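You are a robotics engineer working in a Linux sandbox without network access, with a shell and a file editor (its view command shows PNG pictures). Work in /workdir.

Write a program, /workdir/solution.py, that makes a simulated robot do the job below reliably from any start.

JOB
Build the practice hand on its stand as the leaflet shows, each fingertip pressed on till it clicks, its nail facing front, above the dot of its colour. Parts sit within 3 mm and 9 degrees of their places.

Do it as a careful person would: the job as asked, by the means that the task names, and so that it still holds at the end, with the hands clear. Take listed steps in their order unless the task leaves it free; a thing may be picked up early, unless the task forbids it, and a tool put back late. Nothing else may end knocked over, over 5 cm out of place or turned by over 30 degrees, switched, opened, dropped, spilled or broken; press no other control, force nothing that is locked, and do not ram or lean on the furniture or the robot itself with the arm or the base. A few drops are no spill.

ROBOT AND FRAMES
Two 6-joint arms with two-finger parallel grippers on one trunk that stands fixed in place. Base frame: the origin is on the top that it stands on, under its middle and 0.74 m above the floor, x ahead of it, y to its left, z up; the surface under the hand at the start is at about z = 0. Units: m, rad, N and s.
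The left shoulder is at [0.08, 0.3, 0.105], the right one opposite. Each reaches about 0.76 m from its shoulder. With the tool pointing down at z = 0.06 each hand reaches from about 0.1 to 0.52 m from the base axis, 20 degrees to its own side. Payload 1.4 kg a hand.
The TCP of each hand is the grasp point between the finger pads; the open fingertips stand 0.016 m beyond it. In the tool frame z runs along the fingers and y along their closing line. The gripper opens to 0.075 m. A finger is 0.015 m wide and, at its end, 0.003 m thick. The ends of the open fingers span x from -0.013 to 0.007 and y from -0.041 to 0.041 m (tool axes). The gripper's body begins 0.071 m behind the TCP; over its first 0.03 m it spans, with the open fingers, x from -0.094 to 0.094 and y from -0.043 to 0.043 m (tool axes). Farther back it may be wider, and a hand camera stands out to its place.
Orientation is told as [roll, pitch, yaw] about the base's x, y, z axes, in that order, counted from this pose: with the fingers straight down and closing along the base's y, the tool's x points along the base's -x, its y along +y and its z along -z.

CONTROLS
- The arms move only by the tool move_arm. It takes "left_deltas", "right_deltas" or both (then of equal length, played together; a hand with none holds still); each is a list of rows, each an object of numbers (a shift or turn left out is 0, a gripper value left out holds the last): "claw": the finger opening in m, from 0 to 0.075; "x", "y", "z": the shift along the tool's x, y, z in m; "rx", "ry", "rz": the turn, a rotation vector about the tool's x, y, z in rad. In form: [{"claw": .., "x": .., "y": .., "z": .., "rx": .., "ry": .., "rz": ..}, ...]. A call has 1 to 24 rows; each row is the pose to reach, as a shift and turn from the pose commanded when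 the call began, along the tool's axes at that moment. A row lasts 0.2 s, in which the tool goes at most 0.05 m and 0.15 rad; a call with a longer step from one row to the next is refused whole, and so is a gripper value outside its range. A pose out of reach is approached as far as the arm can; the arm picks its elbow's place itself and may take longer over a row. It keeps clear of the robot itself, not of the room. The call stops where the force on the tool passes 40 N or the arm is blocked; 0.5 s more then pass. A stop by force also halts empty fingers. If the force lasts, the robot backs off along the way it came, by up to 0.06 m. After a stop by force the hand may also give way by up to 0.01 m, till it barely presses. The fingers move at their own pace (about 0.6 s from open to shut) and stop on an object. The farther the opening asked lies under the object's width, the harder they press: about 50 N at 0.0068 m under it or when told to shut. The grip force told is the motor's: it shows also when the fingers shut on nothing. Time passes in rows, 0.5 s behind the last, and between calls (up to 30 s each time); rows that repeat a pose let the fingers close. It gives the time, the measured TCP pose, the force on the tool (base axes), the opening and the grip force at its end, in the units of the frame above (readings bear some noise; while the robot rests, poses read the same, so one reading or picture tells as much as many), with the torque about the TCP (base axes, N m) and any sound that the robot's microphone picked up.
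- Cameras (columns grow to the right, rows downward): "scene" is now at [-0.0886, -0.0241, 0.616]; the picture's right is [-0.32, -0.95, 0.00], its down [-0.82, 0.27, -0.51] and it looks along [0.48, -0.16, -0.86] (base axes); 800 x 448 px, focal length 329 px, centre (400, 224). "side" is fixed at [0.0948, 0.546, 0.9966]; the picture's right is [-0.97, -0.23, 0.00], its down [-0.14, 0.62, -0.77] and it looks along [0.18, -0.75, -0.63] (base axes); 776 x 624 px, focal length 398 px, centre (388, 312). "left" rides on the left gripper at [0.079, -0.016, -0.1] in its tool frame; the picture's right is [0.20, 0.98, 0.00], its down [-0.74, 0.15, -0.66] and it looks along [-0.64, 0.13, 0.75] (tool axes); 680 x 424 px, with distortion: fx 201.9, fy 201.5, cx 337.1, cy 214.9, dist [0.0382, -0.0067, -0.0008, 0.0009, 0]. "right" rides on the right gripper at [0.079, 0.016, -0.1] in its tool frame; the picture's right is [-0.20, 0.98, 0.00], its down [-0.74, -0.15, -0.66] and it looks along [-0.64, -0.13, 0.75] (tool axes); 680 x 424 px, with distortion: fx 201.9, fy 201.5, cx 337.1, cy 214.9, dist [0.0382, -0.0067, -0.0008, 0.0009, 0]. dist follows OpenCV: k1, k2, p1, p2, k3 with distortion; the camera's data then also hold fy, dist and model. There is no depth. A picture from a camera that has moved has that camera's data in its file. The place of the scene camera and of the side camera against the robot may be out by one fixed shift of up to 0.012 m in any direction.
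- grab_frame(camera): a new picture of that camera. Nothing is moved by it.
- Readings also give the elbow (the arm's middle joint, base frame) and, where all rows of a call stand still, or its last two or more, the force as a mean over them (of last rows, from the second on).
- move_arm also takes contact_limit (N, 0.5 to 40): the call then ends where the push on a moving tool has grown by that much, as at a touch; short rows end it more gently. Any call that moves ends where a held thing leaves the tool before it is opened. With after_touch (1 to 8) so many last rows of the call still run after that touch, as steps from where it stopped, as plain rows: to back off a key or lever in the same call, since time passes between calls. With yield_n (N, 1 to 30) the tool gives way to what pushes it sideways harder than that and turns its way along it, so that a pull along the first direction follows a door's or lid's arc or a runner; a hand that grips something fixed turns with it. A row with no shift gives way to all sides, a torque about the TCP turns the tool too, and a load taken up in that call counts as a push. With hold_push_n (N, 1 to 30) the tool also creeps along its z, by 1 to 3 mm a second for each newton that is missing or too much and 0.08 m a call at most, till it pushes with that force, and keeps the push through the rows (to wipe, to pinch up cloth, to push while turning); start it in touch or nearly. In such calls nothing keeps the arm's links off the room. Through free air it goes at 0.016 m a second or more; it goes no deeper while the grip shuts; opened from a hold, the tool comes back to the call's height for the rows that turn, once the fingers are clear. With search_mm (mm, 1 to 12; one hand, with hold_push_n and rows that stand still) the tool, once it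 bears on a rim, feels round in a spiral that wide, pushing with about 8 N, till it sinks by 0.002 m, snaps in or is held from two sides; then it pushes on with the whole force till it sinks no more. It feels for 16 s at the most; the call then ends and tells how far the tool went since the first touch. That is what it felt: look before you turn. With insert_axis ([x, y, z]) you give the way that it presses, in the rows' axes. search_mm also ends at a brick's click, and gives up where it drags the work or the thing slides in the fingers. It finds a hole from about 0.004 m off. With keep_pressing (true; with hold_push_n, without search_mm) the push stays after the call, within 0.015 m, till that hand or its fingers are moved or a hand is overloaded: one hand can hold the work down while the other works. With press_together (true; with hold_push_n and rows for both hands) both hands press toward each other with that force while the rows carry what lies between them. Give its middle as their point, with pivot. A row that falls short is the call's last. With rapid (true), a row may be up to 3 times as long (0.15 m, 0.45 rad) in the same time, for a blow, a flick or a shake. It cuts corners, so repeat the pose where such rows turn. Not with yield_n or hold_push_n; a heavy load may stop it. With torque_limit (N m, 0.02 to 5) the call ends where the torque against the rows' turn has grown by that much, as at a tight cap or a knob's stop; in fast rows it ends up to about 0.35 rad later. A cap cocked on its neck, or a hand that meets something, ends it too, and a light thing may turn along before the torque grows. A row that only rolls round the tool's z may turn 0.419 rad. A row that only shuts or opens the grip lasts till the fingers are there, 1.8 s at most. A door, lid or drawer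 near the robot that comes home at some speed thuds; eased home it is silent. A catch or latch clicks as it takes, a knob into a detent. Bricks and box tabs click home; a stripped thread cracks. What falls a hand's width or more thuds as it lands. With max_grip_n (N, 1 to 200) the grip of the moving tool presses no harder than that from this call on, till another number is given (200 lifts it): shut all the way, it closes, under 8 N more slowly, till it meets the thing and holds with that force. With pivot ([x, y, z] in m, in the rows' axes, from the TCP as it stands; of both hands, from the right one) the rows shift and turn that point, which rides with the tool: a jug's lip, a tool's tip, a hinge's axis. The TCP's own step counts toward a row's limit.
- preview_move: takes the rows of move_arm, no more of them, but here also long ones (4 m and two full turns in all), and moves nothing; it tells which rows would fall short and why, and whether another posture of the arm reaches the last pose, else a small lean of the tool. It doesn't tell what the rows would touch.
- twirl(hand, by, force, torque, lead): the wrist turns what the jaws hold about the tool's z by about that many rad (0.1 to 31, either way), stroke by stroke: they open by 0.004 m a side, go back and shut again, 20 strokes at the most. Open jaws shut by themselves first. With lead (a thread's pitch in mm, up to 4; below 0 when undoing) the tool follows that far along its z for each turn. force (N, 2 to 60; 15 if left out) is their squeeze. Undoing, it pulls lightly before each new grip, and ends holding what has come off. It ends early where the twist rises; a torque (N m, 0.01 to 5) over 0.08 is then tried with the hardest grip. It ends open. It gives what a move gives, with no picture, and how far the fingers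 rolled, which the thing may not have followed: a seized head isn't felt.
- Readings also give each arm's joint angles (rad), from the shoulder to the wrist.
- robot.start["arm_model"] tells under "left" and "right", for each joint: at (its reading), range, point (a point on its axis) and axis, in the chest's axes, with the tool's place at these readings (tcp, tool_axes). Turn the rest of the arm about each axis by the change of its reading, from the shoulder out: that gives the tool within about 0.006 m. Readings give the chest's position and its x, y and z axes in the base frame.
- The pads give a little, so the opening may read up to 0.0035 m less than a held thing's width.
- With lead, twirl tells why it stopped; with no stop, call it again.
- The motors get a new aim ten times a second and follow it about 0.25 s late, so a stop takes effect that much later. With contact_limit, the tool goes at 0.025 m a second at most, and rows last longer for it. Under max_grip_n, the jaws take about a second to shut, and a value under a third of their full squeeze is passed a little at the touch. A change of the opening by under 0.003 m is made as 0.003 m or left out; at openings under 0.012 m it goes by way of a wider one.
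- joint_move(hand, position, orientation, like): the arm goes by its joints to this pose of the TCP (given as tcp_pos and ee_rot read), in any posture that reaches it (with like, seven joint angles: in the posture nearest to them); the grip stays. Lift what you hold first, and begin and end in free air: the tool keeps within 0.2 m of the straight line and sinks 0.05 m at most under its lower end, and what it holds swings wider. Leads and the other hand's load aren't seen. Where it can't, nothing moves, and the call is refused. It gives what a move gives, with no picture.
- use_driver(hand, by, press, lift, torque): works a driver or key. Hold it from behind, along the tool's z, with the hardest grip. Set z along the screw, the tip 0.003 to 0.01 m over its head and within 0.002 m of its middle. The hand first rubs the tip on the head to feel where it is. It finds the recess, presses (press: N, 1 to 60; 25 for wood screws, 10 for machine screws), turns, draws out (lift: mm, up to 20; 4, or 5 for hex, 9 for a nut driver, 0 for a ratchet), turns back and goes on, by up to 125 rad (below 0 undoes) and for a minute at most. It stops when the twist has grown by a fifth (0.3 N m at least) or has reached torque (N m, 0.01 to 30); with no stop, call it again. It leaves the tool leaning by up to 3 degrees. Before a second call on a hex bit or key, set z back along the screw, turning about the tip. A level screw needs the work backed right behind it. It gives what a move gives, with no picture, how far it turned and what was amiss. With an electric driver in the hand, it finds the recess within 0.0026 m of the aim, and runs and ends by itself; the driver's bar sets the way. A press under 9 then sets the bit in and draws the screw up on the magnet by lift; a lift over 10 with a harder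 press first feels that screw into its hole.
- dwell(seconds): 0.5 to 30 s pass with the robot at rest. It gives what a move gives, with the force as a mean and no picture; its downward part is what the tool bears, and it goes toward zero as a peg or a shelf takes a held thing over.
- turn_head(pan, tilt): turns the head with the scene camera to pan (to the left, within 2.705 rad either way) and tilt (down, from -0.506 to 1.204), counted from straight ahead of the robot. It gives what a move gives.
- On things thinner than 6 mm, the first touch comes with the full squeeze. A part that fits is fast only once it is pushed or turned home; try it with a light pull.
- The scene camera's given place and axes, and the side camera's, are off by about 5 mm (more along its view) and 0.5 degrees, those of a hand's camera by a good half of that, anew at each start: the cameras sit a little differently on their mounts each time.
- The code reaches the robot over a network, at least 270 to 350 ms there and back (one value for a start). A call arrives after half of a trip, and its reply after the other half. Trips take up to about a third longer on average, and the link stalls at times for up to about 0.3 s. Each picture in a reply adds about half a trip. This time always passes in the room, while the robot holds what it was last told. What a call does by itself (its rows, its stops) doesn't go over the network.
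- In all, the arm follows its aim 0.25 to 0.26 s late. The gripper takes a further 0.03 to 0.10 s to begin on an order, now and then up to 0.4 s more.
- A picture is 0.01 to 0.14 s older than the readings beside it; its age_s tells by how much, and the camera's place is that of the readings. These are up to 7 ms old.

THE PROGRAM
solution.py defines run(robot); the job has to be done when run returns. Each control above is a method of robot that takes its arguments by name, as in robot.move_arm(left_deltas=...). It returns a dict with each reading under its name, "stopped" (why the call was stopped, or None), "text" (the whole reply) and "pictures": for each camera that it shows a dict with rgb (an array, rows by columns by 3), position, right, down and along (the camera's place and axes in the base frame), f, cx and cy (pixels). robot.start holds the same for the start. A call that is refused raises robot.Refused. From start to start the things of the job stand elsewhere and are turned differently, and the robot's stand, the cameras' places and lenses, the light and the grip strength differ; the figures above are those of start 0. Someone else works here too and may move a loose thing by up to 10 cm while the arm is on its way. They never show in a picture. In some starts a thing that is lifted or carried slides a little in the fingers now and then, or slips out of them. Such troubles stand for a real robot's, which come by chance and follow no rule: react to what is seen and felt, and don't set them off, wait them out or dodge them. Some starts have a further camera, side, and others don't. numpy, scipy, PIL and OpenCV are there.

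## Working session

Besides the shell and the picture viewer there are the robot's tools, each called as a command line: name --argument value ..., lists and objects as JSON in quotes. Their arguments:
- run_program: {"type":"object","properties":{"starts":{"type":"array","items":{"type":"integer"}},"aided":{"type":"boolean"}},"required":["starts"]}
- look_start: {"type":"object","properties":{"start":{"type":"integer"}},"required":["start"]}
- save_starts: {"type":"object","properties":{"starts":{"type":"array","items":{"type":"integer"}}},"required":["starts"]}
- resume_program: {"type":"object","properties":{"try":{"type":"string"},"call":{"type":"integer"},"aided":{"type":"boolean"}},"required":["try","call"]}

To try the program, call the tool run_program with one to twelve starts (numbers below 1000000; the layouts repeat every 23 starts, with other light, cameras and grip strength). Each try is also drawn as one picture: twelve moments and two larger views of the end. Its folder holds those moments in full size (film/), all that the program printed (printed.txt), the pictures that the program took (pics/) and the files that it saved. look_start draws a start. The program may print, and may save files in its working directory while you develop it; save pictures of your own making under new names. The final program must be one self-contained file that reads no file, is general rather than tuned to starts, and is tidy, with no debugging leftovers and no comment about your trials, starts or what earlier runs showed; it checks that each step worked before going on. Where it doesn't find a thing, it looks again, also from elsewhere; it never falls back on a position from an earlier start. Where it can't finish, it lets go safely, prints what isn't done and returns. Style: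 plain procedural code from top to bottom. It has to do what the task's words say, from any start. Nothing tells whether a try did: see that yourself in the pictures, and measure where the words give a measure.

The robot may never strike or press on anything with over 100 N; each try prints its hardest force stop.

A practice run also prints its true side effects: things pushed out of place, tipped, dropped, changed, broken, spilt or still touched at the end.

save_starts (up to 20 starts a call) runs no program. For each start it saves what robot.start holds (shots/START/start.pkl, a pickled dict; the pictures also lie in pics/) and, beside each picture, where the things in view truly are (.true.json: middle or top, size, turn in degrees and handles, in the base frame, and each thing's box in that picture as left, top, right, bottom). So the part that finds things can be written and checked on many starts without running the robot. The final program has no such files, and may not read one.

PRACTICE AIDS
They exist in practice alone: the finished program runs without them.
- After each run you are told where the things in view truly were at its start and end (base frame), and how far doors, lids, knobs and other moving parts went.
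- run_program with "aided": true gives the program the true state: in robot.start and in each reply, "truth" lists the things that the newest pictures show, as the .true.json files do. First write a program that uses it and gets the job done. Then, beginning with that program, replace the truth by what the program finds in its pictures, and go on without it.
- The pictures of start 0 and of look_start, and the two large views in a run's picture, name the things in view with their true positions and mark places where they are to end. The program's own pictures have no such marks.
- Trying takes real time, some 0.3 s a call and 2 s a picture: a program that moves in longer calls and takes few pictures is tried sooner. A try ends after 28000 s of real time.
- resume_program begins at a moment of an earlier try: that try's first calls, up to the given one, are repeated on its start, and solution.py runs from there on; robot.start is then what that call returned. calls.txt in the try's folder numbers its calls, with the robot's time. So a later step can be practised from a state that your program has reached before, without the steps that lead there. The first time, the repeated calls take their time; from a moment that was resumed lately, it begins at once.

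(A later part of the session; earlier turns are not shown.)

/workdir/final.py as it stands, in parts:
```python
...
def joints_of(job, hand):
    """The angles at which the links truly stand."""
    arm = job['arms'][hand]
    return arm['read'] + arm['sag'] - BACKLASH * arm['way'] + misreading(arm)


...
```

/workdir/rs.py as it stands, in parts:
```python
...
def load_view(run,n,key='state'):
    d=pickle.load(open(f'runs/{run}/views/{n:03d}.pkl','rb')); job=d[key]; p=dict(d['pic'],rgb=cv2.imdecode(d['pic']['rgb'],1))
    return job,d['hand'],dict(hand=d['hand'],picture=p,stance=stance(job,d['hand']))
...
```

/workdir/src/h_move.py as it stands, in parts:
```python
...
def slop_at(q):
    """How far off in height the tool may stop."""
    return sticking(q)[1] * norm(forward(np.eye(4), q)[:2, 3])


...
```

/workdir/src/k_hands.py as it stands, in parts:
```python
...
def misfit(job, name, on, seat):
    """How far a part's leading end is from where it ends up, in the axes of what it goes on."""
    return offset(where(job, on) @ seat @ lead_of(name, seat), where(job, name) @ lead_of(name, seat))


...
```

run_program --starts '[5,8,12,15,18,20,21,22]' --aided true

```text
start 5: the program ran to its end; ended at 1922 s after 870 calls; force stops 0; side effects: desk buffer was pushed out of place; picture: runs/044_start5/film.png
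truly, at the start (base frame, m): hand stand middle [0.223, -0.202, 0.012], turned 109.0 degrees; practice little finger middle [0.355, -0.475, 0.033], turned -90.0 degrees; wrist piece middle [0.184, 0.135, 0.033], turned -103.0 degrees; palm piece middle [0.286, 0.11, 0.055], turned -103.0 degrees; practice finger middle [0.355, -0.397, 0.041], turned -90.0 degrees; practice long finger middle [0.355, -0.514, 0.047], turned -90.0 degrees; practice finger middle [0.355, -0.553, 0.041], turned -90.0 degrees; practice thumb middle [0.323, -0.308, 0.01], turned 175.0 degrees; blue fingertip middle [0.255, -0.436, 0.034], turned -90.0 degrees; teal fingertip middle [0.255, -0.553, 0.034], turned -90.0 degrees; yellow fingertip middle [0.239, -0.399, 0.024], turned 154.0 degrees; pink fingertip middle [0.236, -0.524, 0.024], turned -2.0 degrees; red fingertip middle [0.255, -0.475, 0.034], turned -90.0 degrees; finger holder middle [0.305, -0.475, 0.012], turned -90.0 degrees; palm holder middle [0.238, 0.122, 0.01], turned -103.0 degrees; purple t-shirt middle [0.449, -0.806, 0.046], its own corners (two of the hem, then the upper outer ends) [[0.547, -0.849, 0.002], [0.515, -0.83, 0.002], [0.545, -0.767, 0.031], [0.544, -0.78, 0.004]], the middle of its top edge [0.39, -0.785, 0.079], 12% lying open
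truly, at the end (base frame, m): hand stand middle [0.223, -0.202, 0.012], turned 109.0 degrees; practice little finger middle [0.226, -0.237, 0.163], turned -71.0 degrees; wrist piece middle [0.215, -0.206, 0.037], turned -71.0 degrees; palm piece middle [0.211, -0.194, 0.097], turned 109.0 degrees; practice finger middle [0.218, -0.217, 0.171], turned -71.0 degrees; practice long finger middle [0.212, -0.195, 0.177], turned -72.0 degrees; practice finger middle [0.205, -0.175, 0.171], turned -71.0 degrees; practice thumb middle [0.196, -0.148, 0.129], turned 109.0 degrees; blue fingertip middle [0.226, -0.237, 0.2], turned 105.0 degrees; teal fingertip middle [0.219, -0.216, 0.216], turned 110.0 degrees; yellow fingertip middle [0.212, -0.195, 0.228], turned 108.0 degrees; pink fingertip middle [0.205, -0.174, 0.217], turned 108.0 degrees; red fingertip middle [0.196, -0.148, 0.165], turned 110.0 degrees; finger holder middle [0.305, -0.475, 0.012], turned -90.0 degrees
truly, parts that move: nail drill bit turns from 0 (shut) to 360 (open) degrees: -0 at the start, -0 to -0 on the way, -0 at the end

start 8: the program ran to its end; ended at 1263 s after 596 calls; force stops 0; side effects: none; picture: runs/044_start8/film.png
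truly, at the start (base frame, m): hand stand middle [0.319, -0.213, 0.012], turned 123.0 degrees; practice little finger middle [0.12, -0.127, 0.033], turned 135.0 degrees; wrist piece middle [0.531, -0.332, 0.031], turned -29.0 degrees; palm piece middle [0.438, -0.417, 0.016], turned -115.0 degrees; practice finger middle [0.175, -0.182, 0.041], turned 135.0 degrees; practice long finger middle [0.093, -0.1, 0.047], turned 135.0 degrees; practice finger middle [0.065, -0.072, 0.041], turned 135.0 degrees; practice thumb middle [0.175, -0.234, 0.027], turned -86.0 degrees; blue fingertip middle [0.219, -0.084, 0.034], turned 135.0 degrees; teal fingertip middle [0.136, -0.001, 0.034], turned 135.0 degrees; yellow fingertip middle [0.246, -0.111, 0.034], turned 135.0 degrees; pink fingertip middle [0.164, -0.029, 0.034], turned 135.0 degrees; red fingertip middle [0.191, -0.056, 0.034], turned 135.0 degrees; practice hand leaflet middle [0.303, -0.547, 0.133], turned 141.0 degrees; palm holder middle [0.615, -0.425, 0.01], turned 152.0 degrees; finger holder middle [0.156, -0.092, 0.012], turned 135.0 degrees
truly, at the end (base frame, m): hand stand middle [0.319, -0.213, 0.012], turned 123.0 degrees; practice little finger middle [0.331, -0.245, 0.163], turned 124.0 degrees; wrist piece middle [0.312, -0.217, 0.037], turned -57.0 degrees; palm piece middle [0.305, -0.207, 0.097], turned 124.0 degrees; practice finger middle [0.319, -0.227, 0.171], turned 124.0 degrees; practice long finger middle [0.307, -0.209, 0.177], turned -56.0 degrees; practice finger middle [0.294, -0.19, 0.171], turned 123.0 degrees; practice thumb middle [0.279, -0.167, 0.129], turned -56.0 degrees; blue fingertip middle [0.331, -0.245, 0.2], turned 123.0 degrees; teal fingertip middle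 [0.319, -0.227, 0.216], turned 125.0 degrees; yellow fingertip middle [0.307, -0.208, 0.228], turned 123.0 degrees; pink fingertip middle [0.294, -0.19, 0.217], turned 124.0 degrees; red fingertip middle [0.279, -0.167, 0.165], turned 123.0 degrees; practice hand leaflet middle [0.303, -0.547, 0.133], turned 141.0 degrees

start 12: the program ran to its end; ended at 1974 s after 830 calls; force stops 0; side effects: none; picture: runs/044_start12/film.png
truly, at the start (base frame, m): hand stand middle [0.408, -0.252, 0.012], turned 24.0 degrees; practice little finger middle [0.12, -0.127, 0.033], turned 135.0 degrees; wrist piece middle [0.618, -0.407, 0.033], turned 165.0 degrees; palm piece middle [0.591, -0.508, 0.055], turned 165.0 degrees; practice finger middle [0.175, -0.182, 0.041], turned 135.0 degrees; practice long finger middle [0.093, -0.1, 0.047], turned 135.0 degrees; practice finger middle [0.065, -0.072, 0.041], turned 135.0 degrees; practice thumb middle [0.04, -0.169, 0.027], turned -23.0 degrees; blue fingertip middle [0.219, -0.084, 0.034], turned 135.0 degrees; teal fingertip middle [0.136, -0.001, 0.034], turned 135.0 degrees; yellow fingertip middle [0.246, -0.111, 0.034], turned 135.0 degrees; pink fingertip middle [0.164, -0.029, 0.034], turned 135.0 degrees; red fingertip middle [0.191, -0.056, 0.034], turned 135.0 degrees; practice hand leaflet middle [0.299, -0.567, 0.133], turned 138.0 degrees; palm holder middle [0.604, -0.46, 0.01], turned 165.0 degrees; finger holder middle [0.156, -0.092, 0.012], turned 135.0 degrees
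truly, at the end (base frame, m): hand stand middle [0.441, -0.24, 0.012], turned 21.0 degrees; practice little finger middle [0.12, -0.127, 0.033], turned 135.0 degrees; wrist piece middle [0.438, -0.232, 0.037], turned -159.0 degrees; palm piece middle [0.353, -0.271, 0.033], turned 55.0 degrees; practice finger middle [0.175, -0.182, 0.041], turned 135.0 degrees; practice long finger middle [0.093, -0.1, 0.047], turned 135.0 degrees; practice finger middle [0.065, -0.072, 0.041], turned 135.0 degrees; practice thumb middle [0.04, -0.169, 0.027], turned -23.0 degrees; blue fingertip middle [0.219, -0.084, 0.034], turned 135.0 degrees; teal fingertip middle [0.136, -0.001, 0.034], turned 135.0 degrees; yellow fingertip middle [0.246, -0.111, 0.034], turned 135.0 degrees; pink fingertip middle [0.164, -0.029, 0.034], turned 135.0 degrees; red fingertip middle [0.191, -0.056, 0.034], turned 135.0 degrees; practice hand leaflet middle [0.299, -0.567, 0.133], turned 138.0 degrees; finger holder middle [0.156, -0.092, 0.012], turned 135.0 degrees; palm holder middle [0.605, -0.46, 0.01], turned 165.0 degrees

start 15: the program ran to its end; ended at 1310 s after 654 calls; force stops 0; side effects: none; picture: runs/044_start15/film.png
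truly, at the start (base frame, m): hand stand middle [0.347, -0.246, 0.012], turned -31.0 degrees; practice little finger middle [0.12, -0.127, 0.033], turned 135.0 degrees; wrist piece middle [0.661, -0.376, 0.031], turned 99.0 degrees; palm piece middle [0.517, -0.506, 0.055], turned 146.0 degrees; practice finger middle [0.175, -0.182, 0.041], turned 135.0 degrees; practice long finger middle [0.093, -0.1, 0.047], turned 135.0 degrees; practice finger middle [0.065, -0.072, 0.041], turned 135.0 degrees; practice thumb middle [0.163, 0.076, 0.027], turned 44.0 degrees; blue fingertip middle [0.219, -0.084, 0.034], turned 135.0 degrees; teal fingertip middle [0.136, -0.001, 0.034], turned 135.0 degrees; yellow fingertip middle [0.246, -0.111, 0.034], turned 135.0 degrees; pink fingertip middle [0.164, -0.029, 0.034], turned 135.0 degrees; red fingertip middle [0.191, -0.056, 0.034], turned 135.0 degrees; palm holder middle [0.546, -0.466, 0.01], turned 146.0 degrees; practice hand leaflet middle [0.255, -0.565, 0.133], turned 135.0 degrees; finger holder middle [0.156, -0.092, 0.012], turned 135.0 degrees
truly, at the end (base frame, m): hand stand middle [0.347, -0.246, 0.012], turned -31.0 degrees; practice little finger middle [0.322, -0.222, 0.163], turned 149.0 degrees; wrist piece middle [0.35, -0.24, 0.037], turned 149.0 degrees; palm piece middle [0.361, -0.246, 0.097], turned -31.0 degrees; practice finger middle [0.34, -0.234, 0.171], turned 149.0 degrees; practice long finger middle [0.359, -0.245, 0.177], turned -31.0 degrees; practice finger middle [0.378, -0.257, 0.171], turned -31.0 degrees; practice thumb middle [0.402, -0.271, 0.129], turned -31.0 degrees; blue fingertip middle [0.322, -0.223, 0.2], turned -30.0 degrees; teal fingertip middle [0.34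, -0.234, 0.216], turned -31.0 degrees; yellow fingertip middle [0.36, -0.246, 0.229], turned -31.0 degrees; pink fingertip middle [0.378, -0.257, 0.216], turned -33.0 degrees; red fingertip middle [0.402, -0.271, 0.165], turned -33.0 degrees; practice hand leaflet middle [0.255, -0.565, 0.133], turned 135.0 degrees

start 18: the program ran to its end; ended at 1435 s after 658 calls; force stops 0; side effects: none; picture: runs/044_start18/film.png
truly, at the start (base frame, m): hand stand middle [0.435, -0.219, 0.012], turned 3.0 degrees; practice little finger middle [0.12, -0.127, 0.033], turned 135.0 degrees; wrist piece middle [0.644, -0.414, 0.033], turned 125.0 degrees; palm piece middle [0.558, -0.474, 0.055], turned 125.0 degrees; practice finger middle [0.175, -0.182, 0.041], turned 135.0 degrees; practice long finger middle [0.093, -0.1, 0.047], turned 135.0 degrees; practice finger middle [0.065, -0.072, 0.041], turned 135.0 degrees; practice thumb middle [0.321, -0.069, 0.027], turned 62.0 degrees; blue fingertip middle [0.219, -0.084, 0.034], turned 135.0 degrees; teal fingertip middle [0.136, -0.001, 0.034], turned 135.0 degrees; yellow fingertip middle [0.246, -0.111, 0.034], turned 135.0 degrees; pink fingertip middle [0.164, -0.029, 0.034], turned 135.0 degrees; red fingertip middle [0.194, -0.043, 0.026], turned -81.0 degrees; practice hand leaflet middle [0.319, -0.517, 0.133], turned 135.0 degrees; palm holder middle [0.6, -0.445, 0.01], turned 125.0 degrees; finger holder middle [0.156, -0.092, 0.012], turned 135.0 degrees
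truly, at the end (base frame, m): hand stand middle [0.435, -0.219, 0.012], turned 3.0 degrees; practice little finger middle [0.4, -0.214, 0.163], turned 4.0 degrees; wrist piece middle [0.434, -0.211, 0.037], turned -176.0 degrees; palm piece middle [0.446, -0.21, 0.097], turned 4.0 degrees; practice finger middle [0.422, -0.212, 0.171], turned 4.0 degrees; practice long finger middle [0.444, -0.21, 0.177], turned 2.0 degrees; practice finger middle [0.467, -0.209, 0.171], turned 3.0 degrees; practice thumb middle [0.494, -0.207, 0.129], turned 4.0 degrees; blue fingertip middle [0.401, -0.214, 0.201], turned 6.0 degrees; teal fingertip middle [0.422, -0.212, 0.216], turned 4.0 degrees; yellow fingertip middle [0.444, -0.21, 0.228], turned 5.0 degrees; pink fingertip middle [0.467, -0.209, 0.216], turned 2.0 degrees; red fingertip middle [0.494, -0.207, 0.164], turned -1.0 degrees; practice hand leaflet middle [0.319, -0.517, 0.133], turned 135.0 degrees

start 20: the program ran to its end; ended at 1234 s after 609 calls; force stops 0; side effects: none; picture: runs/044_start20/film.png
truly, at the start (base frame, m): hand stand middle [0.397, -0.264, 0.012], turned 108.0 degrees; practice little finger middle [0.12, -0.127, 0.033], turned 135.0 degrees; wrist piece middle [0.603, -0.423, 0.033], turned 139.0 degrees; palm piece middle [0.469, -0.594, 0.039], turned -41.0 degrees; practice finger middle [0.175, -0.182, 0.041], turned 135.0 degrees; practice long finger middle [0.093, -0.1, 0.047], turned 135.0 degrees; practice finger middle [0.065, -0.072, 0.041], turned 135.0 degrees; practice thumb middle [0.112, 0.046, 0.027], turned -118.0 degrees; blue fingertip middle [0.219, -0.084, 0.034], turned 135.0 degrees; teal fingertip middle [0.136, -0.001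, 0.034], turned 135.0 degrees; yellow fingertip middle [0.246, -0.111, 0.034], turned 135.0 degrees; pink fingertip middle [0.164, -0.029, 0.034], turned 135.0 degrees; red fingertip middle [0.191, -0.056, 0.034], turned 135.0 degrees; palm holder middle [0.567, -0.465, 0.01], turned 139.0 degrees; practice hand leaflet middle [0.242, -0.549, 0.133], turned 141.0 degrees; wax warmer middle [0.521, -0.203, -0.156], turned 135.0 degrees
truly, at the end (base frame, m): hand stand middle [0.397, -0.264, 0.012], turned 108.0 degrees; practice little finger middle [0.399, -0.298, 0.163], turned 106.0 degrees; wrist piece middle [0.389, -0.267, 0.037], turned 108.0 degrees; palm piece middle [0.385, -0.255, 0.097], turned 108.0 degrees; practice finger middle [0.392, -0.278, 0.171], turned 107.0 degrees; practice long finger middle [0.385, -0.257, 0.177], turned -72.0 degrees; practice finger middle [0.378, -0.236, 0.171], turned 108.0 degrees; practice thumb middle [0.37, -0.209, 0.129], turned -73.0 degrees; blue fingertip middle [0.399, -0.298, 0.2], turned 107.0 degrees; teal fingertip middle [0.393, -0.278, 0.216], turned 109.0 degrees; yellow fingertip middle [0.386, -0.256, 0.228], turned 106.0 degrees; pink fingertip middle [0.379, -0.236, 0.216], turned 110.0 degrees; red fingertip middle [0.371, -0.21, 0.165], turned 109.0 degrees; practice hand leaflet middle [0.242, -0.55, 0.133], turned 141.0 degrees

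start 21: the program ran to its end; ended at 1227 s after 593 calls; force stops 0; side effects: none; picture: runs/044_start21/film.png
truly, at the start (base frame, m): hand stand middle [0.353, -0.172, 0.012], turned -119.0 degrees; practice little finger middle [0.12, -0.127, 0.033], turned 135.0 degrees; wrist piece middle [0.6, -0.439, 0.033], turned 159.0 degrees; palm piece middle [0.561, -0.537, 0.055], turned 159.0 degrees; practice finger middle [0.175, -0.182, 0.041], turned 135.0 degrees; practice long finger middle [0.093, -0.1, 0.047], turned 135.0 degrees; practice finger middle [0.065, -0.072, 0.041], turned 135.0 degrees; practice thumb middle [0.133, -0.257, 0.027], turned 119.0 degrees; blue fingertip middle [0.219, -0.084, 0.034], turned 135.0 degrees; teal fingertip middle [0.136, -0.001, 0.034], turned 135.0 degrees; yellow fingertip middle [0.246, -0.111, 0.034], turned 135.0 degrees; pink fingertip middle [0.164, -0.029, 0.034], turned 135.0 degrees; red fingertip middle [0.191, -0.056, 0.034], turned 135.0 degrees; palm holder middle [0.58, -0.491, 0.01], turned 159.0 degrees; wax warmer middle [0.521, -0.203, -0.156], turned 135.0 degrees; finger holder middle [0.156, -0.092, 0.012], turned 135.0 degrees
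truly, at the end (base frame, m): hand stand middle [0.353, -0.172, 0.012], turned -119.0 degrees; practice little finger middle [0.375, -0.147, 0.163], turned 62.0 degrees; wrist piece middle [0.36, -0.176, 0.037], turned -118.0 degrees; palm piece middle [0.353, -0.187, 0.097], turned -118.0 degrees; practice finger middle [0.365, -0.166, 0.171], turned 62.0 degrees; practice long finger middle [0.354, -0.185, 0.177], turned 62.0 degrees; practice finger middle [0.343, -0.205, 0.171], turned 62.0 degrees; practice thumb middle [0.33, -0.229, 0.129], turned 62.0 degrees; blue fingertip middle [0.375, -0.146, 0.2], turned -117.0 degrees; teal fingertip middle [0.364, -0.166, 0.216], turned -117.0 degrees; yellow fingertip middle [0.354, -0.185, 0.228], turned -116.0 degrees; pink fingertip middle [0.343, -0.204, 0.217], turned -117.0 degrees; red fingertip middle [0.33, -0.229, 0.164], turned -120.0 degrees; practice hand leaflet middle [0.302, -0.629, 0.133], turned 133.0 degrees

start 22: the program ran to its end; ended at 1009 s after 450 calls; force stops 0; side effects: none; picture: runs/044_start22/film.png
truly, at the start (base frame, m): hand stand middle [0.361, -0.261, 0.012], turned -155.0 degrees; practice little finger middle [0.114, -0.117, 0.033], turned 135.0 degrees; wrist piece middle [0.576, -0.434, 0.033], turned 122.0 degrees; palm piece middle [0.487, -0.489, 0.055], turned 122.0 degrees; practice finger middle [0.169, -0.171, 0.041], turned 135.0 degrees; practice long finger middle [0.086, -0.089, 0.047], turned 135.0 degrees; practice finger middle [0.058, -0.062, 0.041], turned 135.0 degrees; practice thumb middle [0.269, -0.134, 0.027], turned -48.0 degrees; blue fingertip middle [0.212, -0.073, 0.034], turned 135.0 degrees; teal fingertip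 middle [0.142, 0.013, 0.024], turned 29.0 degrees; yellow fingertip middle [0.24, -0.1, 0.034], turned 135.0 degrees; pink fingertip middle [0.157, -0.018, 0.034], turned 135.0 degrees; red fingertip middle [0.184, -0.045, 0.034], turned 135.0 degrees; palm holder middle [0.529, -0.463, 0.01], turned 122.0 degrees; practice hand leaflet middle [0.238, -0.556, 0.133], turned 139.0 degrees; finger holder middle [0.149, -0.081, 0.012], turned 135.0 degrees
truly, at the end (base frame, m): hand stand middle [0.361, -0.261, 0.012], turned -155.0 degrees; practice little finger middle [0.394, -0.254, 0.163], turned 24.0 degrees; wrist piece middle [0.364, -0.268, 0.037], turned -155.0 degrees; palm piece middle [0.352, -0.273, 0.097], turned -156.0 degrees; practice finger middle [0.374, -0.264, 0.171], turned 24.0 degrees; practice long finger middle [0.353, -0.273, 0.177], turned 24.0 degrees; practice finger middle [0.333, -0.282, 0.171], turned 24.0 degrees; practice thumb middle [0.131, -0.04, 0.026], turned 152.0 degrees; blue fingertip middle [0.212, -0.073, 0.034], turned 135.0 degrees; teal fingertip middle [0.14, 0.015, 0.024], turned 28.0 degrees; yellow fingertip middle [0.24, -0.1, 0.034], turned 135.0 degrees; pink fingertip middle [0.183, -0.023, 0.024], turned 47.0 degrees; red fingertip middle [0.109, -0.073, 0.026], turned 141.0 degrees; finger holder middle [0.149, -0.081, 0.012], turned 135.0 degrees; practice hand leaflet middle [0.238, -0.556, 0.133], turned 139.0 degrees; purple t-shirt middle [-0.18, 0.041, 0.046], its own corners (two of the hem, then the upper outer ends) [[-0.28, 0.001, 0.002], [-0.244, 0.011, 0.002], [-0.221, -0.056, 0.031], [-0.23, -0.045, 0.004]], the middle of its top edge [-0.124, 0.067, 0.079], 12% lying open
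```

```bash
cd /workdir && cat lg.py && grep -E "^(PLAN|TROUBLE|RESULT|IDENT|CHECK|END|   !)" runs/044_start5/log.txt | cut -c1-220 | head -70
```

```text
"lg.py NNN [start]: compact summary of run logs"
import sys,glob,re
for d in sorted(glob.glob('/workdir/runs/%03d_start%s'%(int(sys.argv[1]),sys.argv[2] if len(sys.argv)>2 else '*')),key=lambda d:int(d.split('start')[-1])):
    out=[]; cur=None
    for l in open(d+'/log.txt'):
        w=l.split()
        if not w or "['stops so far" in l: continue
        if l.startswith('PLAN'):
            p=l[5:].split(' cpu')[0]; cur=dict(t=p.replace(' finger','').replace(' tip','').replace(' SEAT',''),land=0,wig=0,x=''); out.append(cur)
        elif w[0]=='land' and cur: cur['land']+=1
        elif w[0]=='push' and cur:
            if w[1]=='wiggle': cur['wig']+=1
            elif w[2]!='2N': cur['press']=w[2]+'(%.0f,%.0f)'%(float(w[4]),float(w[5]))
        elif w[0]=='engaged' and cur: cur['x']+=' e%s/%s'%(w[3],w[10])
        elif w[0]=='search' and cur and w[-1]=='True': cur['x']+=' S!'
        elif w[0]=='!' :
            if 'snap' in l and cur: cur['x']+=' snap'
            else: out.append('\n   '+l.strip()[:200]+'\n'); 
        elif w[0] in('TROUBLE','Traceback','Not','END') or 'Error' in w[0]: out.append('\n   '+l.strip()[:260]+'\n')
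        elif w[0]=='CHECK': out.append(l.split(' cpu')[0].replace('CHECK missing ','miss').replace("'",''))
        elif w[0]=='IDENT': out.append('ID '+l[6:].split('[')[0]+l.split(']')[1].split(' cpu')[0].replace(' tilt ','/').strip())
        elif w[0]=='The': out.append('BUILT')
    print('##',d.split('/')[-1],'; '.join(o if isinstance(o,str) else o['t']+(' L%d'%o['land'] if o['land']>1 else '')+(' W%d'%o['wig'] if o['wig'] else '')+o['x']+' '+o.get('press','') for o in out).replace('\n; ','\n   ').replace('; \n','\n').replace(' ;',';').replace('\n   \n','\n').rstrip())
CHECK missing ['thumb', 'pink tip', 'yellow tip'] cpu 18 call 38
IDENT thumb [ 0.326 -0.308  0.016] 4 tilt 89 cpu 25 call 51
IDENT pink tip [ 0.239 -0.522  0.027] 4 tilt 91 cpu 40 call 70
IDENT yellow tip [ 0.243 -0.403  0.034] 4 tilt 91 cpu 49 call 80
PLAN wrist R t15 p180 SEAT 0.5 cpu 50 call 80
RESULT wrist SEAT True -0.3 0.1 -0.1 -3.4 0.8 -15.0 cpu 51 call 121
PLAN palm R t15 p180 SEAT 1.5 cpu 52 call 121
TROUBLE RuntimeError('the palm is not held level over its place') work:105>build:81>move_part:82>move_part:63>bring:201>insert:190>land:130 cpu 55 call 154
TROUBLE RuntimeError('the palm is not where it was') let_go:228>make_sure:18 cpu 59 call 169
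CHECK missing ['palm'] cpu 61 call 202
CHECK missing ['palm'] cpu 64 call 208
IDENT None [0.273 0.082 0.058] 4  cpu 70 call 224
IDENT None [ 0.676 -0.443  0.016] 4  cpu 76 call 239
IDENT None [ 0.616 -0.453  0.085] 4  cpu 79 call 251
TROUBLE RuntimeError('the palm cannot be found or reached') work:105>build:85 cpu 80 call 251
CHECK missing ['palm'] cpu 82 call 283
CHECK missing ['palm'] cpu 85 call 291
IDENT palm [0.276 0.084 0.059] 4 tilt 43 cpu 91 call 304
PLAN palm R t-35 p180 SEAT 3.6 cpu 91 call 304
RESULT palm SEAT True -0.0 0.2 -0.1 -4.4 -0.5 10.5 cpu 94 call 342
PLAN thumb R t55 p-135 Nlie > L t50 p-135 SEAT 8.5 cpu 102 call 342
RESULT thumb Nlie False 0.0 0.0 -0.3 -30.5 -0.4 19.1 cpu 104 call 371
PLAN thumb L t50 p-150 SEAT 3.4 cpu 105 call 371
RESULT thumb SEAT True -0.1 0.0 0.1 3.6 3.2 -0.0 cpu 107 call 407
PLAN little finger R t30 p90 SEAT 0.9 cpu 108 call 407
RESULT little finger SEAT True 0.0 0.0 -0.0 -3.8 -4.4 -0.2 cpu 110 call 439
PLAN ring finger R t30 p90 SEAT 1.4 cpu 111 call 439
RESULT ring finger SEAT True 0.1 -0.0 0.0 -1.5 6.3 3.3 cpu 113 call 474
PLAN index finger R t30 p90 SEAT 0.8 cpu 115 call 474
RESULT index finger SEAT True 0.2 0.0 -0.1 -7.7 2.1 2.8 cpu 117 call 507
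PLAN long finger R t35 p90 SEAT 2.1 cpu 118 call 507
RESULT long finger SEAT True 0.2 -0.1 0.0 -1.8 0.9 -0.3 cpu 119 call 541
PLAN red tip R t15 p-0 SEAT 1.9 cpu 120 call 541
   ! call 578 move_arm None ['heard: snap']
RESULT red tip SEAT True 0.1 -0.1 0.1 -15.9 4.6 -0.8 cpu 123 call 582
PLAN blue tip R t5 p-0 Nup > R t25 p-90 SEAT 6.2 cpu 125 call 582
RESULT blue tip Nup False 2.0 -0.6 0.1 -2.1 0.2 23.5 cpu 127 call 610
PLAN blue tip R t25 p-90 SEAT 3.2 cpu 127 call 610
   ! call 647 move_arm None ['heard: snap']
RESULT blue tip SEAT True -0.0 -0.1 0.2 5.5 3.9 -0.9 cpu 130 call 651
PLAN teal tip R t5 p-0 Nup > L t45 p180 SEAT 6.8 cpu 133 call 651
RESULT teal tip Nup False 1.1 0.9 0.1 -1.1 0.7 -12.9 cpu 134 call 680
PLAN teal tip L t45 p180 SEAT 3.8 cpu 136 call 680
   ! call 729 move_arm None ['heard: snap']
RESULT teal tip SEAT True 0.0 -0.0 0.0 5.6 2.9 1.3 cpu 138 call 733
PLAN pink tip R t70 p-90 Nlie > R t55 p-90 SEAT 10.1 cpu 142 call 733
RESULT pink tip Nlie False -1.1 -0.0 -0.5 1.1 0.6 -64.5 cpu 143 call 764
PLAN pink tip R t55 p-90 SEAT 4.7 cpu 144 call 764
   ! call 811 move_arm None ['heard: snap']
RESULT pink tip SEAT True 0.0 -0.0 0.3 4.9 20.7 14.8 cpu 146 call 815
PLAN yellow tip R t55 p-90 SEAT 4.9 cpu 146 call 815
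   ! call 854 move_arm None ['heard: snap']
RESULT yellow tip SEAT True 0.1 -0.0 0.2 8.7 -9.0 -10.9 cpu 149 call 858
CHECK missing [] cpu 150 call 868
END cpu 150 call 870
```

```bash
cd /workdir && for s in 12 22; do echo == $s; grep -E "^(PLAN|TROUBLE|RESULT|IDENT|CHECK|END|   !)" runs/044_start$s/log.txt | cut -c1-200 | head -60; done
```

```text
== 12
CHECK missing ['thumb'] cpu 17 call 36
IDENT thumb [ 0.052 -0.166  0.028] 4 tilt 0 cpu 28 call 49
PLAN wrist R t35 p180 SEAT 0.7 cpu 34 call 56
RESULT wrist SEAT True -0.2 0.1 -0.1 -4.1 -6.8 6.1 cpu 36 call 100
PLAN palm R t45 p180 Nup > L t15 p-0 Nup > R t30 p-0 SEAT 15.1 cpu 38 call 100
RESULT palm Nup False 0.3 -0.5 0.0 -4.3 2.2 2.2 cpu 40 call 132
PLAN palm L t20 p-0 wlie > R t-60 p100 SEAT 14.2 cpu 41 call 132
RESULT palm wlie False -335.2 11.8 -349.3 12.6 466.9 -7.2 cpu 44 call 169
PLAN palm R t-60 p100 SEAT 10.2 cpu 46 call 169
   ! call 263 move_arm stopped in row 6 (right hand): the held thing left the tool; the commanded pose is now the measured one ['stopped in row 6 (right hand): the held thing left the tool; the comman
TROUBLE RuntimeError('the move was stopped (stopped in row 6 (right hand): the held thing left the tool; the commanded pose is now the measured one)') work:105>build:81>move_part:82>move_part:63>bring
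CHECK missing ['palm'] cpu 52 call 297
CHECK missing ['palm'] cpu 55 call 303
IDENT palm [ 0.493 -0.303  0.035] 4 tilt 115 cpu 61 call 317
PLAN palm R t120 p-90 wlie > R t90 p-0 SEAT 10.2 cpu 62 call 317
RESULT palm wlie False 221.0 39.0 421.3 4.6 428.6 -16.0 cpu 63 call 347
PLAN palm R t90 p-0 SEAT 3.2 cpu 64 call 347
TROUBLE RuntimeError('the palm does not go in') work:105>build:81>move_part:82>move_part:63>bring:201>insert:197 cpu 69 call 589
RESULT palm Nlie False -5.6 -0.1 -0.4 92.2 -130.0 141.8 cpu 71 call 607
CHECK missing ['palm'] cpu 73 call 640
CHECK missing ['palm'] cpu 76 call 647
IDENT None [ 0.463 -0.215  0.046] 4  cpu 84 call 664
IDENT palm [ 0.364 -0.279  0.043] 4 tilt 78 cpu 91 call 680
PLAN palm NONE cpu 94 call 680
TROUBLE RuntimeError('the palm cannot be found or reached') work:105>build:85 cpu 94 call 680
CHECK missing ['palm'] cpu 96 call 712
CHECK missing ['palm'] cpu 99 call 717
IDENT palm [ 0.364 -0.276  0.043] 4 tilt 78 cpu 105 call 730
PLAN palm NONE cpu 108 call 730
TROUBLE RuntimeError('the palm cannot be found or reached') work:105>build:85 cpu 108 call 730
CHECK missing ['palm'] cpu 111 call 761
CHECK missing ['palm'] cpu 114 call 766
IDENT palm [ 0.363 -0.278  0.042] 4 tilt 78 cpu 122 call 781
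PLAN palm NONE cpu 125 call 781
TROUBLE RuntimeError('the palm cannot be found or reached') work:105>build:85 cpu 125 call 781
CHECK missing ['palm'] cpu 127 call 813
CHECK missing ['palm'] cpu 130 call 819
IDENT palm [ 0.363 -0.278  0.043] 4 tilt 78 cpu 137 call 830
PLAN palm NONE cpu 140 call 830
TROUBLE RuntimeError('the palm cannot be found or reached') work:105>build:85 cpu 140 call 830
END cpu 140 call 830
== 22
CHECK missing ['thumb', 'teal tip'] cpu 17 call 36
IDENT thumb [ 0.272 -0.134  0.026] 4 tilt 0 cpu 25 call 49
IDENT teal tip [0.143 0.017 0.026] 4 tilt 91 cpu 40 call 62
PLAN wrist R t35 p180 SEAT 0.7 cpu 41 call 62
   ! call 82 move_arm stopped in row 6 (right hand): the held thing left the tool; the commanded pose is now the measured one ['stopped in row 6 (right hand): the held thing left the tool; the command
TROUBLE RuntimeError('the move was stopped (stopped in row 6 (right hand): the held thing left the tool; the commanded pose is now the measured one)') work:105>build:81>move_part:82>move_part:63>bring
CHECK missing ['wrist'] cpu 44 call 115
CHECK missing ['wrist'] cpu 46 call 115
IDENT wrist [ 0.533 -0.394  0.053] 4 tilt 0 cpu 51 call 129
PLAN wrist R t20 p180 SEAT 0.5 cpu 52 call 129
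RESULT wrist SEAT True 0.4 -0.2 -0.1 -3.3 -7.7 -1.8 cpu 54 call 179
PLAN palm R t30 p180 SEAT 0.6 cpu 54 call 179
RESULT palm SEAT True 0.2 -0.0 0.1 -4.2 -4.1 16.2 cpu 56 call 215
PLAN thumb R t10 p-0 SEAT 1.1 cpu 58 call 215
RESULT thumb SEAT True 0.1 0.1 -0.0 17.5 5.2 3.2 cpu 60 call 252
PLAN little finger R t30 p-0 SEAT 0.8 cpu 62 call 252
RESULT little finger SEAT True -0.1 -0.1 0.0 3.8 0.5 1.4 cpu 64 call 282
PLAN ring finger R t25 p-0 SEAT 0.9 cpu 65 call 282
RESULT ring finger SEAT True 0.1 -0.1 -0.1 4.4 11.2 -0.3 cpu 67 call 311
PLAN index finger R t30 p-0 SEAT 0.7 cpu 69 call 311
RESULT index finger SEAT True 0.0 -0.1 -0.1 9.9 5.7 -0.1 cpu 71 call 344
PLAN long finger R t30 p-0 SEAT 0.9 cpu 73 call 344
RESULT long finger SEAT True 0.0 -0.2 -0.1 6.8 7.2 -2.7 cpu 75 call 372
PLAN red tip L t55 p90 SEAT 4.6 cpu 76 call 372
TROUBLE RuntimeError('a pose is out of reach') work:105>build:81>move_part:82>move_part:63>bring:201>insert:196>follow:81 cpu 78 call 403
TROUBLE RuntimeError('a pose is out of reach') lift:73>follow:81 cpu 78 call 403
TROUBLE RuntimeError('the red tip is not held level over its place') bring:201>insert:190>land:130 cpu 80 call 419
TROUBLE RuntimeError('the red tip is not held level over its place') bring:201>set_down:147>land:130 cpu 81 call 433
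TROUBLE RuntimeError('the red tip is not where it was') let_go:228>make_sure:18 cpu 83 call 450
END cpu 83 call 450
```

```bash
cd /workdir && awk '/^PLAN palm/{c++} c==1' runs/044_start5/log.txt | cut -c1-190 | head -48; cat t28.py
```

```text
PLAN palm R t15 p180 SEAT 1.5 cpu 52 call 121
  look 13 grasp? leae 23 palh 86 pal 76 
  look 14 grasp? leae 18 palh 82 pal 74 
    trim 1 0.1 -0.6 -0.9 -10.3 -5.6 3.8
  look 15 grasp leae 18 palh 76 pal 64 
    trim 3 0.9 0.0 -1.3 -9.3 4.9 0.7
  look 16 grasp leae 16 palh 80 pal 68 | -0.0 0.2 0.3 0.7 -1.7 3.1 ERR 0.5 0.4 0.5 tilt 0/0 yaw 0
   grasped F -1 -2 0 gap 31.5 of 31.5
  look 17 lift? leae 6 palh 74 pal 65 | 0.1 0.1 -0.0 2.7 -2.7 0.9 ERR 0.5 -1.3 0.8 tilt 1/1 yaw 1
  look 18 carry_over? leae 52 sta 73 pal 10 thu 53 | 0.0 -0.0 -0.0 -0.0 -0.0 -0.0 ERR -13.1 6.4 49.9 tilt 6/27 yaw 8
  look 19 carry_over? leae 52 sta 74 pal 9 thu 54 | 0.0 -0.0 0.0 0.0 0.0 -0.0 ERR -13.1 6.4 49.9 tilt 6/27 yaw 8
   search palm False
   search palm True
  look 20 carry_over? leae 52 sta 80 wri 42 pal 22 thu 55 ind 68 | -0.0 -0.1 -0.0 0.3 0.5 -3.2 ERR -10.8 3.3 24.7 tilt 10/27 yaw 6
  look 21 land leae 47 sta 75 wri 9 pal 18 thu 54 | 0.0 -0.0 -0.0 0.8 -0.8 0.2 ERR -14.0 3.8 22.7 tilt 4/19 yaw 5
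    trim 4 -1.3 -21.2 2.5 -62.7 10.4 -8.3
  look 22 land leae 41 sta 68 wri 26 pal 12 thu 33 | 0.0 0.0 0.0 0.0 0.0 -0.0 ERR -15.0 3.5 22.5 tilt 5/18 yaw 5
    trim 4 1.1 -22.4 2.0 -54.3 6.3 -1.8
TROUBLE RuntimeError('the palm is not held level over its place') work:105>build:81>move_part:82>move_part:63>bring:201>insert:190>land:130 cpu 55 call 154
  look 23 lift? leae 53 sta 71 pal 20 thu 51 | 0.4 0.1 0.0 3.2 -3.7 -12.1 ERR -14.6 1.8 22.4 tilt 2/17 yaw 4
   search palm False
  look 24 carry_over? leae 35 sta 89 palh 86 wri 70 pal 17 yelw 52 | -0.0 -0.0 -0.1 -0.3 0.7 -2.2 ERR 9.7 12.4 23.0 tilt 1/17 yaw 2
   search palm True
  look 25 carry_over? leae 30 sta 90 palh 86 wri 75 pal 31 yelw 56 | 0.1 0.3 -0.3 3.0 3.4 -10.0 ERR 5.9 8.5 8.4 tilt 8/17 yaw -0
  look 26 land leae 19 sta 90 palh 30 wri 78 pal 33 | -0.3 0.2 0.1 1.6 3.3 -3.6 ERR 6.1 5.9 7.3 tilt 2/11 yaw 1
    trim 1 0.0 0.2 -1.2 -21.3 13.0 13.9
  look 27 land leae 37 sta 86 palh 63 wri 72 pal 33 | -0.1 0.1 0.2 1.1 1.6 -2.3 ERR 7.0 8.6 6.9 tilt 0/10 yaw 0
    trim 0 0.1 1.1 1.1 -17.5 10.0 9.7
   land 0.0 0.0 : -0.2 2.5 1.0 -10.9 5.3 12.2 F -4 -5 0 gap 28.8
  look 28 let_go? leae 22 sta 95 palh 56 wri 73 pal 13 yelw 52 
   search palm False
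TROUBLE RuntimeError('the palm is not where it was') let_go:228>make_sure:18 cpu 59 call 169
CHECK missing ['palm'] cpu 61 call 202
CHECK missing ['palm'] cpu 64 call 208
IDENT None [0.273 0.082 0.058] 4  cpu 70 call 224
IDENT None [ 0.676 -0.443  0.016] 4  cpu 76 call 239
IDENT None [ 0.616 -0.453  0.085] 4  cpu 79 call 251
TROUBLE RuntimeError('the palm cannot be found or reached') work:105>build:85 cpu 80 call 251
CHECK missing ['palm'] cpu 82 call 283
CHECK missing ['palm'] cpu 85 call 291
IDENT palm [0.276 0.084 0.059] 4 tilt 43 cpu 91 call 304
exec(open('/workdir/rs.py').read())
run=sys.argv[1]; name=sys.argv[2]; ims=[]; R=int(os.environ.get('R',45))
for n in sys.argv[3:]:
    job,h,sh=load_view(run,int(n)); v=view_of(job,sh); placed=scene_in_camera(job,h); order=known(job); L={}
    for nm in order:
        l=trace(v,placed,order.index(nm),1.2)
        if l: l['weight']=nearest_steps(l,np.zeros(len(l['uv'])),1.2)[1]; L[nm]=l
    c=pixels(v,carry(inverse(v['camera'])@where(job,name),SHAPES[name]['centre']))
    ims.append(draw(v,L,225/R,(c[0]-R,c[1]-R,2*R,2*R),n))
tile(ims,min(3,len(ims)),'v/a.png')
```

```bash
cd /workdir && awk '/^PLAN red/{c++} c==1' runs/044_start22/log.txt | cut -c1-190 | head -64
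```

```text
PLAN red tip L t55 p90 SEAT 4.6 cpu 76 call 372
  look 82 grasp? leae 47 sta 60 finr 78 wri 81 pal 77 thu 66 ind 74 lonf 66 rinf 75 lite 72 redi 75 pint 49 yelw 68 teat 22 blut 54 
  look 83 grasp? leae 49 sta 69 finr 70 wri 75 pal 79 thu 66 ind 90 lonf 82 rinf 79 lite 69 redi 59 pint 61 yelw 68 teat 18 blut 55 
    trim 0 0.9 0.2 -0.8 0.3 3.0 -8.8
  look 84 grasp leae 56 finr 83 pal 71 thu 65 ind 79 lonf 70 rinf 81 lite 87 redi 63 pint 45 yelw 69 teat 21 blut 64 
    trim 1 -1.0 0.2 -0.6 3.2 6.2 0.3
  look 85 grasp leae 53 finr 58 pal 70 thu 63 ind 82 lonf 72 rinf 82 lite 79 redi 69 pint 47 yelw 62 teat 22 blut 63 | -0.3 0.1 0.3 2.7 -2.7 4.5 ERR -0.1 -0.7 0.8 tilt 0/0 yaw -2
   grasped F 1 0 0 gap 18.1 of 19.0
  look 86 lift? leae 43 sta 67 finr 39 pal 77 thu 71 ind 70 lonf 71 rinf 74 lite 69 redi 86 pint 65 yelw 74 teat 21 blut 55 | -0.0 0.2 0.3 8.9 -0.7 3.9 ERR -0.3 -0.4 0.9 tilt 1/0 yaw -2
  look 87 carry_over? leae 45 sta 93 pal 71 thu 61 ind 67 lonf 64 rinf 49 lite 52 redi 87 | 0.0 0.0 0.0 4.4 -1.0 4.3 ERR 1.1 -0.3 0.2 tilt 1/0 yaw -0
  look 88 carry_over? leae 44 sta 95 pal 69 thu 61 ind 68 lonf 66 rinf 51 lite 52 redi 84 | 0.0 0.0 0.0 2.7 -0.5 2.5 ERR 1.1 -0.3 0.2 tilt 1/0 yaw -0
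  look 89 land leae 25 sta 97 wri 74 pal 3 thu 0 lonf 0 rinf 4 lite 3 redi 67 | 0.0 -0.0 -0.0 1.2 -0.5 0.9 ERR 0.5 -0.3 -0.9 tilt 3/3 yaw -1
    trim 4 -0.2 -0.8 -0.1 -31.1 -1.1 -1.8
  look 90 land leae 26 sta 96 pal 70 thu 54 ind 90 lonf 65 rinf 48 lite 62 redi 84 | 0.0 0.0 0.0 2.2 -0.5 1.1 ERR 1.3 -0.7 0.1 tilt 1/1 yaw -0
    trim 1 -0.3 -0.3 1.4 -24.3 -6.1 7.0
   land 0.0 0.0 : 0.6 6.0 -5.0 -12.1 -7.8 5.6 F -3 8 -3 gap 18.1
TROUBLE RuntimeError('a pose is out of reach') work:105>build:81>move_part:82>move_part:63>bring:201>insert:196>follow:81 cpu 78 call 403
TROUBLE RuntimeError('a pose is out of reach') lift:73>follow:81 cpu 78 call 403
  look 91 carry_over? leae 39 sta 57 finr 63 pal 69 thu 3 ind 80 lonf 67 rinf 77 lite 60 redi 71 pint 58 yelw 73 teat 21 blut 61 | 0.0 0.0 0.0 4.2 -1.4 4.0 ERR -0.2 -0.2 0.9 tilt 3/3 yaw -1
  look 92 carry_over? leae 39 sta 56 finr 64 pal 70 thu 3 ind 77 lonf 68 rinf 79 lite 61 redi 72 pint 60 yelw 77 teat 16 blut 58 | -0.0 0.0 0.0 2.1 -0.4 1.8 ERR -0.2 -0.2 1.0 tilt 4/3 yaw -1
   search red tip False
  look 93 land leae 37 sta 61 finr 64 pal 81 thu 5 ind 76 lonf 77 rinf 76 lite 51 redi 41 pint 58 yelw 79 teat 20 blut 64 | -0.0 -0.1 -0.0 -2.5 2.8 0.7 ERR -0.7 -2.9 0.5 tilt 4/14 yaw -2
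    trim 4 -0.8 13.8 24.9 97.9 0.8 -53.3
  look 94 land leae 35 sta 61 finr 47 pal 75 thu 4 ind 74 lonf 80 rinf 71 redi 33 pint 56 yelw 78 teat 18 blut 62 | -0.0 -0.0 -0.1 -3.8 1.7 0.3 ERR -0.1 -3.7 -0.2 tilt 6/18 yaw -2
    trim 4 -2.3 14.5 25.8 96.8 5.6 -59.8
TROUBLE RuntimeError('the red tip is not held level over its place') bring:201>insert:190>land:130 cpu 80 call 419
  look 95 carry_over? leae 24 finr 55 wri 91 pal 79 redi 39 pint 56 yelw 4 teat 15 blut 10 | -0.0 -0.0 -0.2 -4.2 2.8 -0.5 ERR 3.3 -2.0 0.3 tilt 1/25 yaw -3
   search red tip False
   search red tip False
  look 96 land leae 19 finr 49 wri 89 pal 76 redi 4 pint 46 yelw 64 teat 6 blut 23 | -0.0 0.0 -0.0 0.0 0.0 -0.0 ERR 6.6 -2.7 2.8 tilt 2/52 yaw -4
    trim 4 0.7 -11.0 12.0 -58.1 -3.0 -5.5
  look 97 land leae 20 finr 45 pal 78 redi 5 pint 49 teat 7 blut 26 | -0.0 0.0 -0.0 0.0 0.0 -0.0 ERR 6.9 -3.4 2.5 tilt 4/53 yaw -4
    trim 4 1.4 -11.7 12.2 -60.4 -3.2 -4.4
TROUBLE RuntimeError('the red tip is not held level over its place') bring:201>set_down:147>land:130 cpu 81 call 433
  look 98 carry_over? leae 38 sta 62 finr 30 pal 75 thu 2 ind 78 lonf 88 redi 0 pint 6 yelw 74 teat 15 blut 71 | -0.0 0.0 0.0 -0.1 -0.0 0.1 ERR 0.3 -6.9 3.2 tilt 3/59 yaw -3
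   search red tip True
  look 99 carry_over? leae 38 sta 60 finr 33 pal 75 thu 1 ind 78 lonf 89 redi 34 pint 6 yelw 73 teat 14 blut 71 | 0.0 0.6 -0.1 1.6 0.2 1.6 ERR 0.4 -0.3 -3.3 tilt 3/59 yaw -3
  look 100 land leae 45 finr 21 pal 75 thu 1 ind 77 lonf 90 redi 39 pint 6 yelw 73 teat 10 blut 71 | 0.0 0.5 0.1 -0.5 -0.5 1.4 ERR 0.6 -0.1 -3.5 tilt 2/60 yaw -3
    trim 4 0.2 -0.2 1.4 1.1 2.2 -7.9
  look 101 land leae 35 finr 29 pal 82 thu 1 ind 76 lonf 87 pint 0 yelw 77 teat 9 blut 74 | 0.0 0.3 -0.0 2.0 0.3 0.7 ERR 0.2 -0.6 -2.7 tilt 1/59 yaw -3
    trim 0 0.5 -0.7 2.5 -3.5 1.1 -5.8
   land 0.0 0.0 : -1.4 -4.9 1.0 -17.8 20.1 -12.8 F -0 1 4 gap 18.1
  look 102 let_go? leae 40 sta 62 finr 30 pal 81 thu 1 ind 78 lonf 84 redi 2 pint 0 yelw 76 teat 11 blut 70 
   search red tip False
TROUBLE RuntimeError('the red tip is not where it was') let_go:228>make_sure:18 cpu 83 call 450
END cpu 83 call 450
```

```bash
cd /workdir && export OMP_NUM_THREADS=1 OPENBLAS_NUM_THREADS=1 && R=110 python3 t28.py 044_start22 'red tip' 88 89 90 91 93 95
```

```text
(no output)
```

View /workdir/v/a.png

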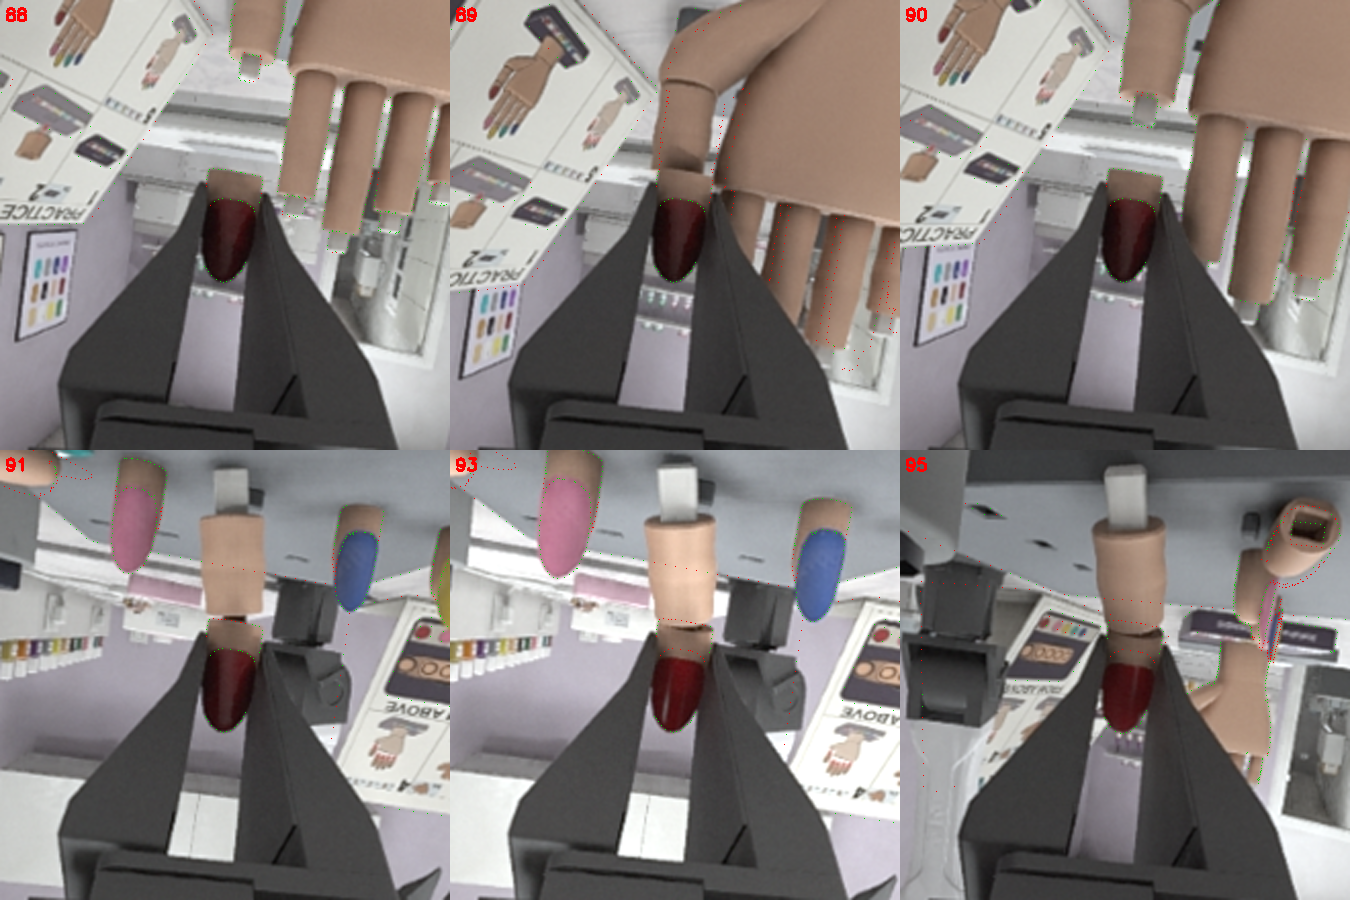

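```bash
cd /workdir && export OMP_NUM_THREADS=1 OPENBLAS_NUM_THREADS=1 && cat > t43.py <<'E'
exec(open('/workdir/rs.py').read())
run,name=sys.argv[1:3]
for n in sys.argv[3:]:
    job,h,sh=load_view(run,int(n)); on,S=SEATS[name]; a=job['arms'][h]
    print(n,h,'q',joints_of(job,h).round(3),'aim-read',((a['aim']-a['read'])*1e3).round(),'misfit',(misfit(job,name,on,S)*1e3).round(1),'slop %.1f'%(slop_at(joints_of(job,h))*1e3))
print((a['lag']*1e3).round())
E
python3 t43.py 044_start22 'red tip' 87 88 89 90; sed -n 384,404p runs/044_start22/calls.txt | cut -c1-150
```

```text
87 left q [-1.207  0.734  0.723  0.736 -0.069 -0.068] aim-read [  1.  -7.  12. -10.  -3.   1.] misfit [  1.8 -29.3  49.5  -4.4   1.6   1.6] slop 5.7
88 left q [-1.207  0.734  0.723  0.736 -0.069 -0.067] aim-read [  1.  -7.  12. -10.  -3.   1.] misfit [  1.9 -29.3  49.5  -1.6   0.9   6. ] slop 5.7
89 left q [-1.196  0.936  0.519  0.804 -0.045 -0.059] aim-read [  2.  27.  -2.  43. -13.   3.] misfit [  0.4  -7.3  -1.  -66.9  -0.2  -4.8] slop 6.4
90 left q [-1.195  0.905  0.508  0.781 -0.05  -0.058] aim-read [ 0.  2.  8.  3. -7.  0.] misfit [-0.5 -2.8 25.9 -1.7 -3.9  0.8] slop 6.4
[[ -9. -21. -23. -24. -28. -14.]
 [ 10.  18.  16.  30.  18.  17.]]
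384 888.9 s move_arm
385 890.1 s move_arm
386 890.5 s grab_frame
387 893.7 s move_arm
388 894.0 s grab_frame
389 896.5 s move_arm
390 902.2 s move_arm
391 903.3 s move_arm
392 903.6 s grab_frame
393 904.3 s grab_frame
394 907.3 s move_arm
395 907.6 s grab_frame
396 909.8 s move_arm
397 911.5 s move_arm
398 913.2 s move_arm
399 914.8 s move_arm
400 915.2 s grab_frame
401 917.1 s move_arm
402 920.2 s move_arm
403 921.5 s move_arm
404 924.6 s move_arm
```

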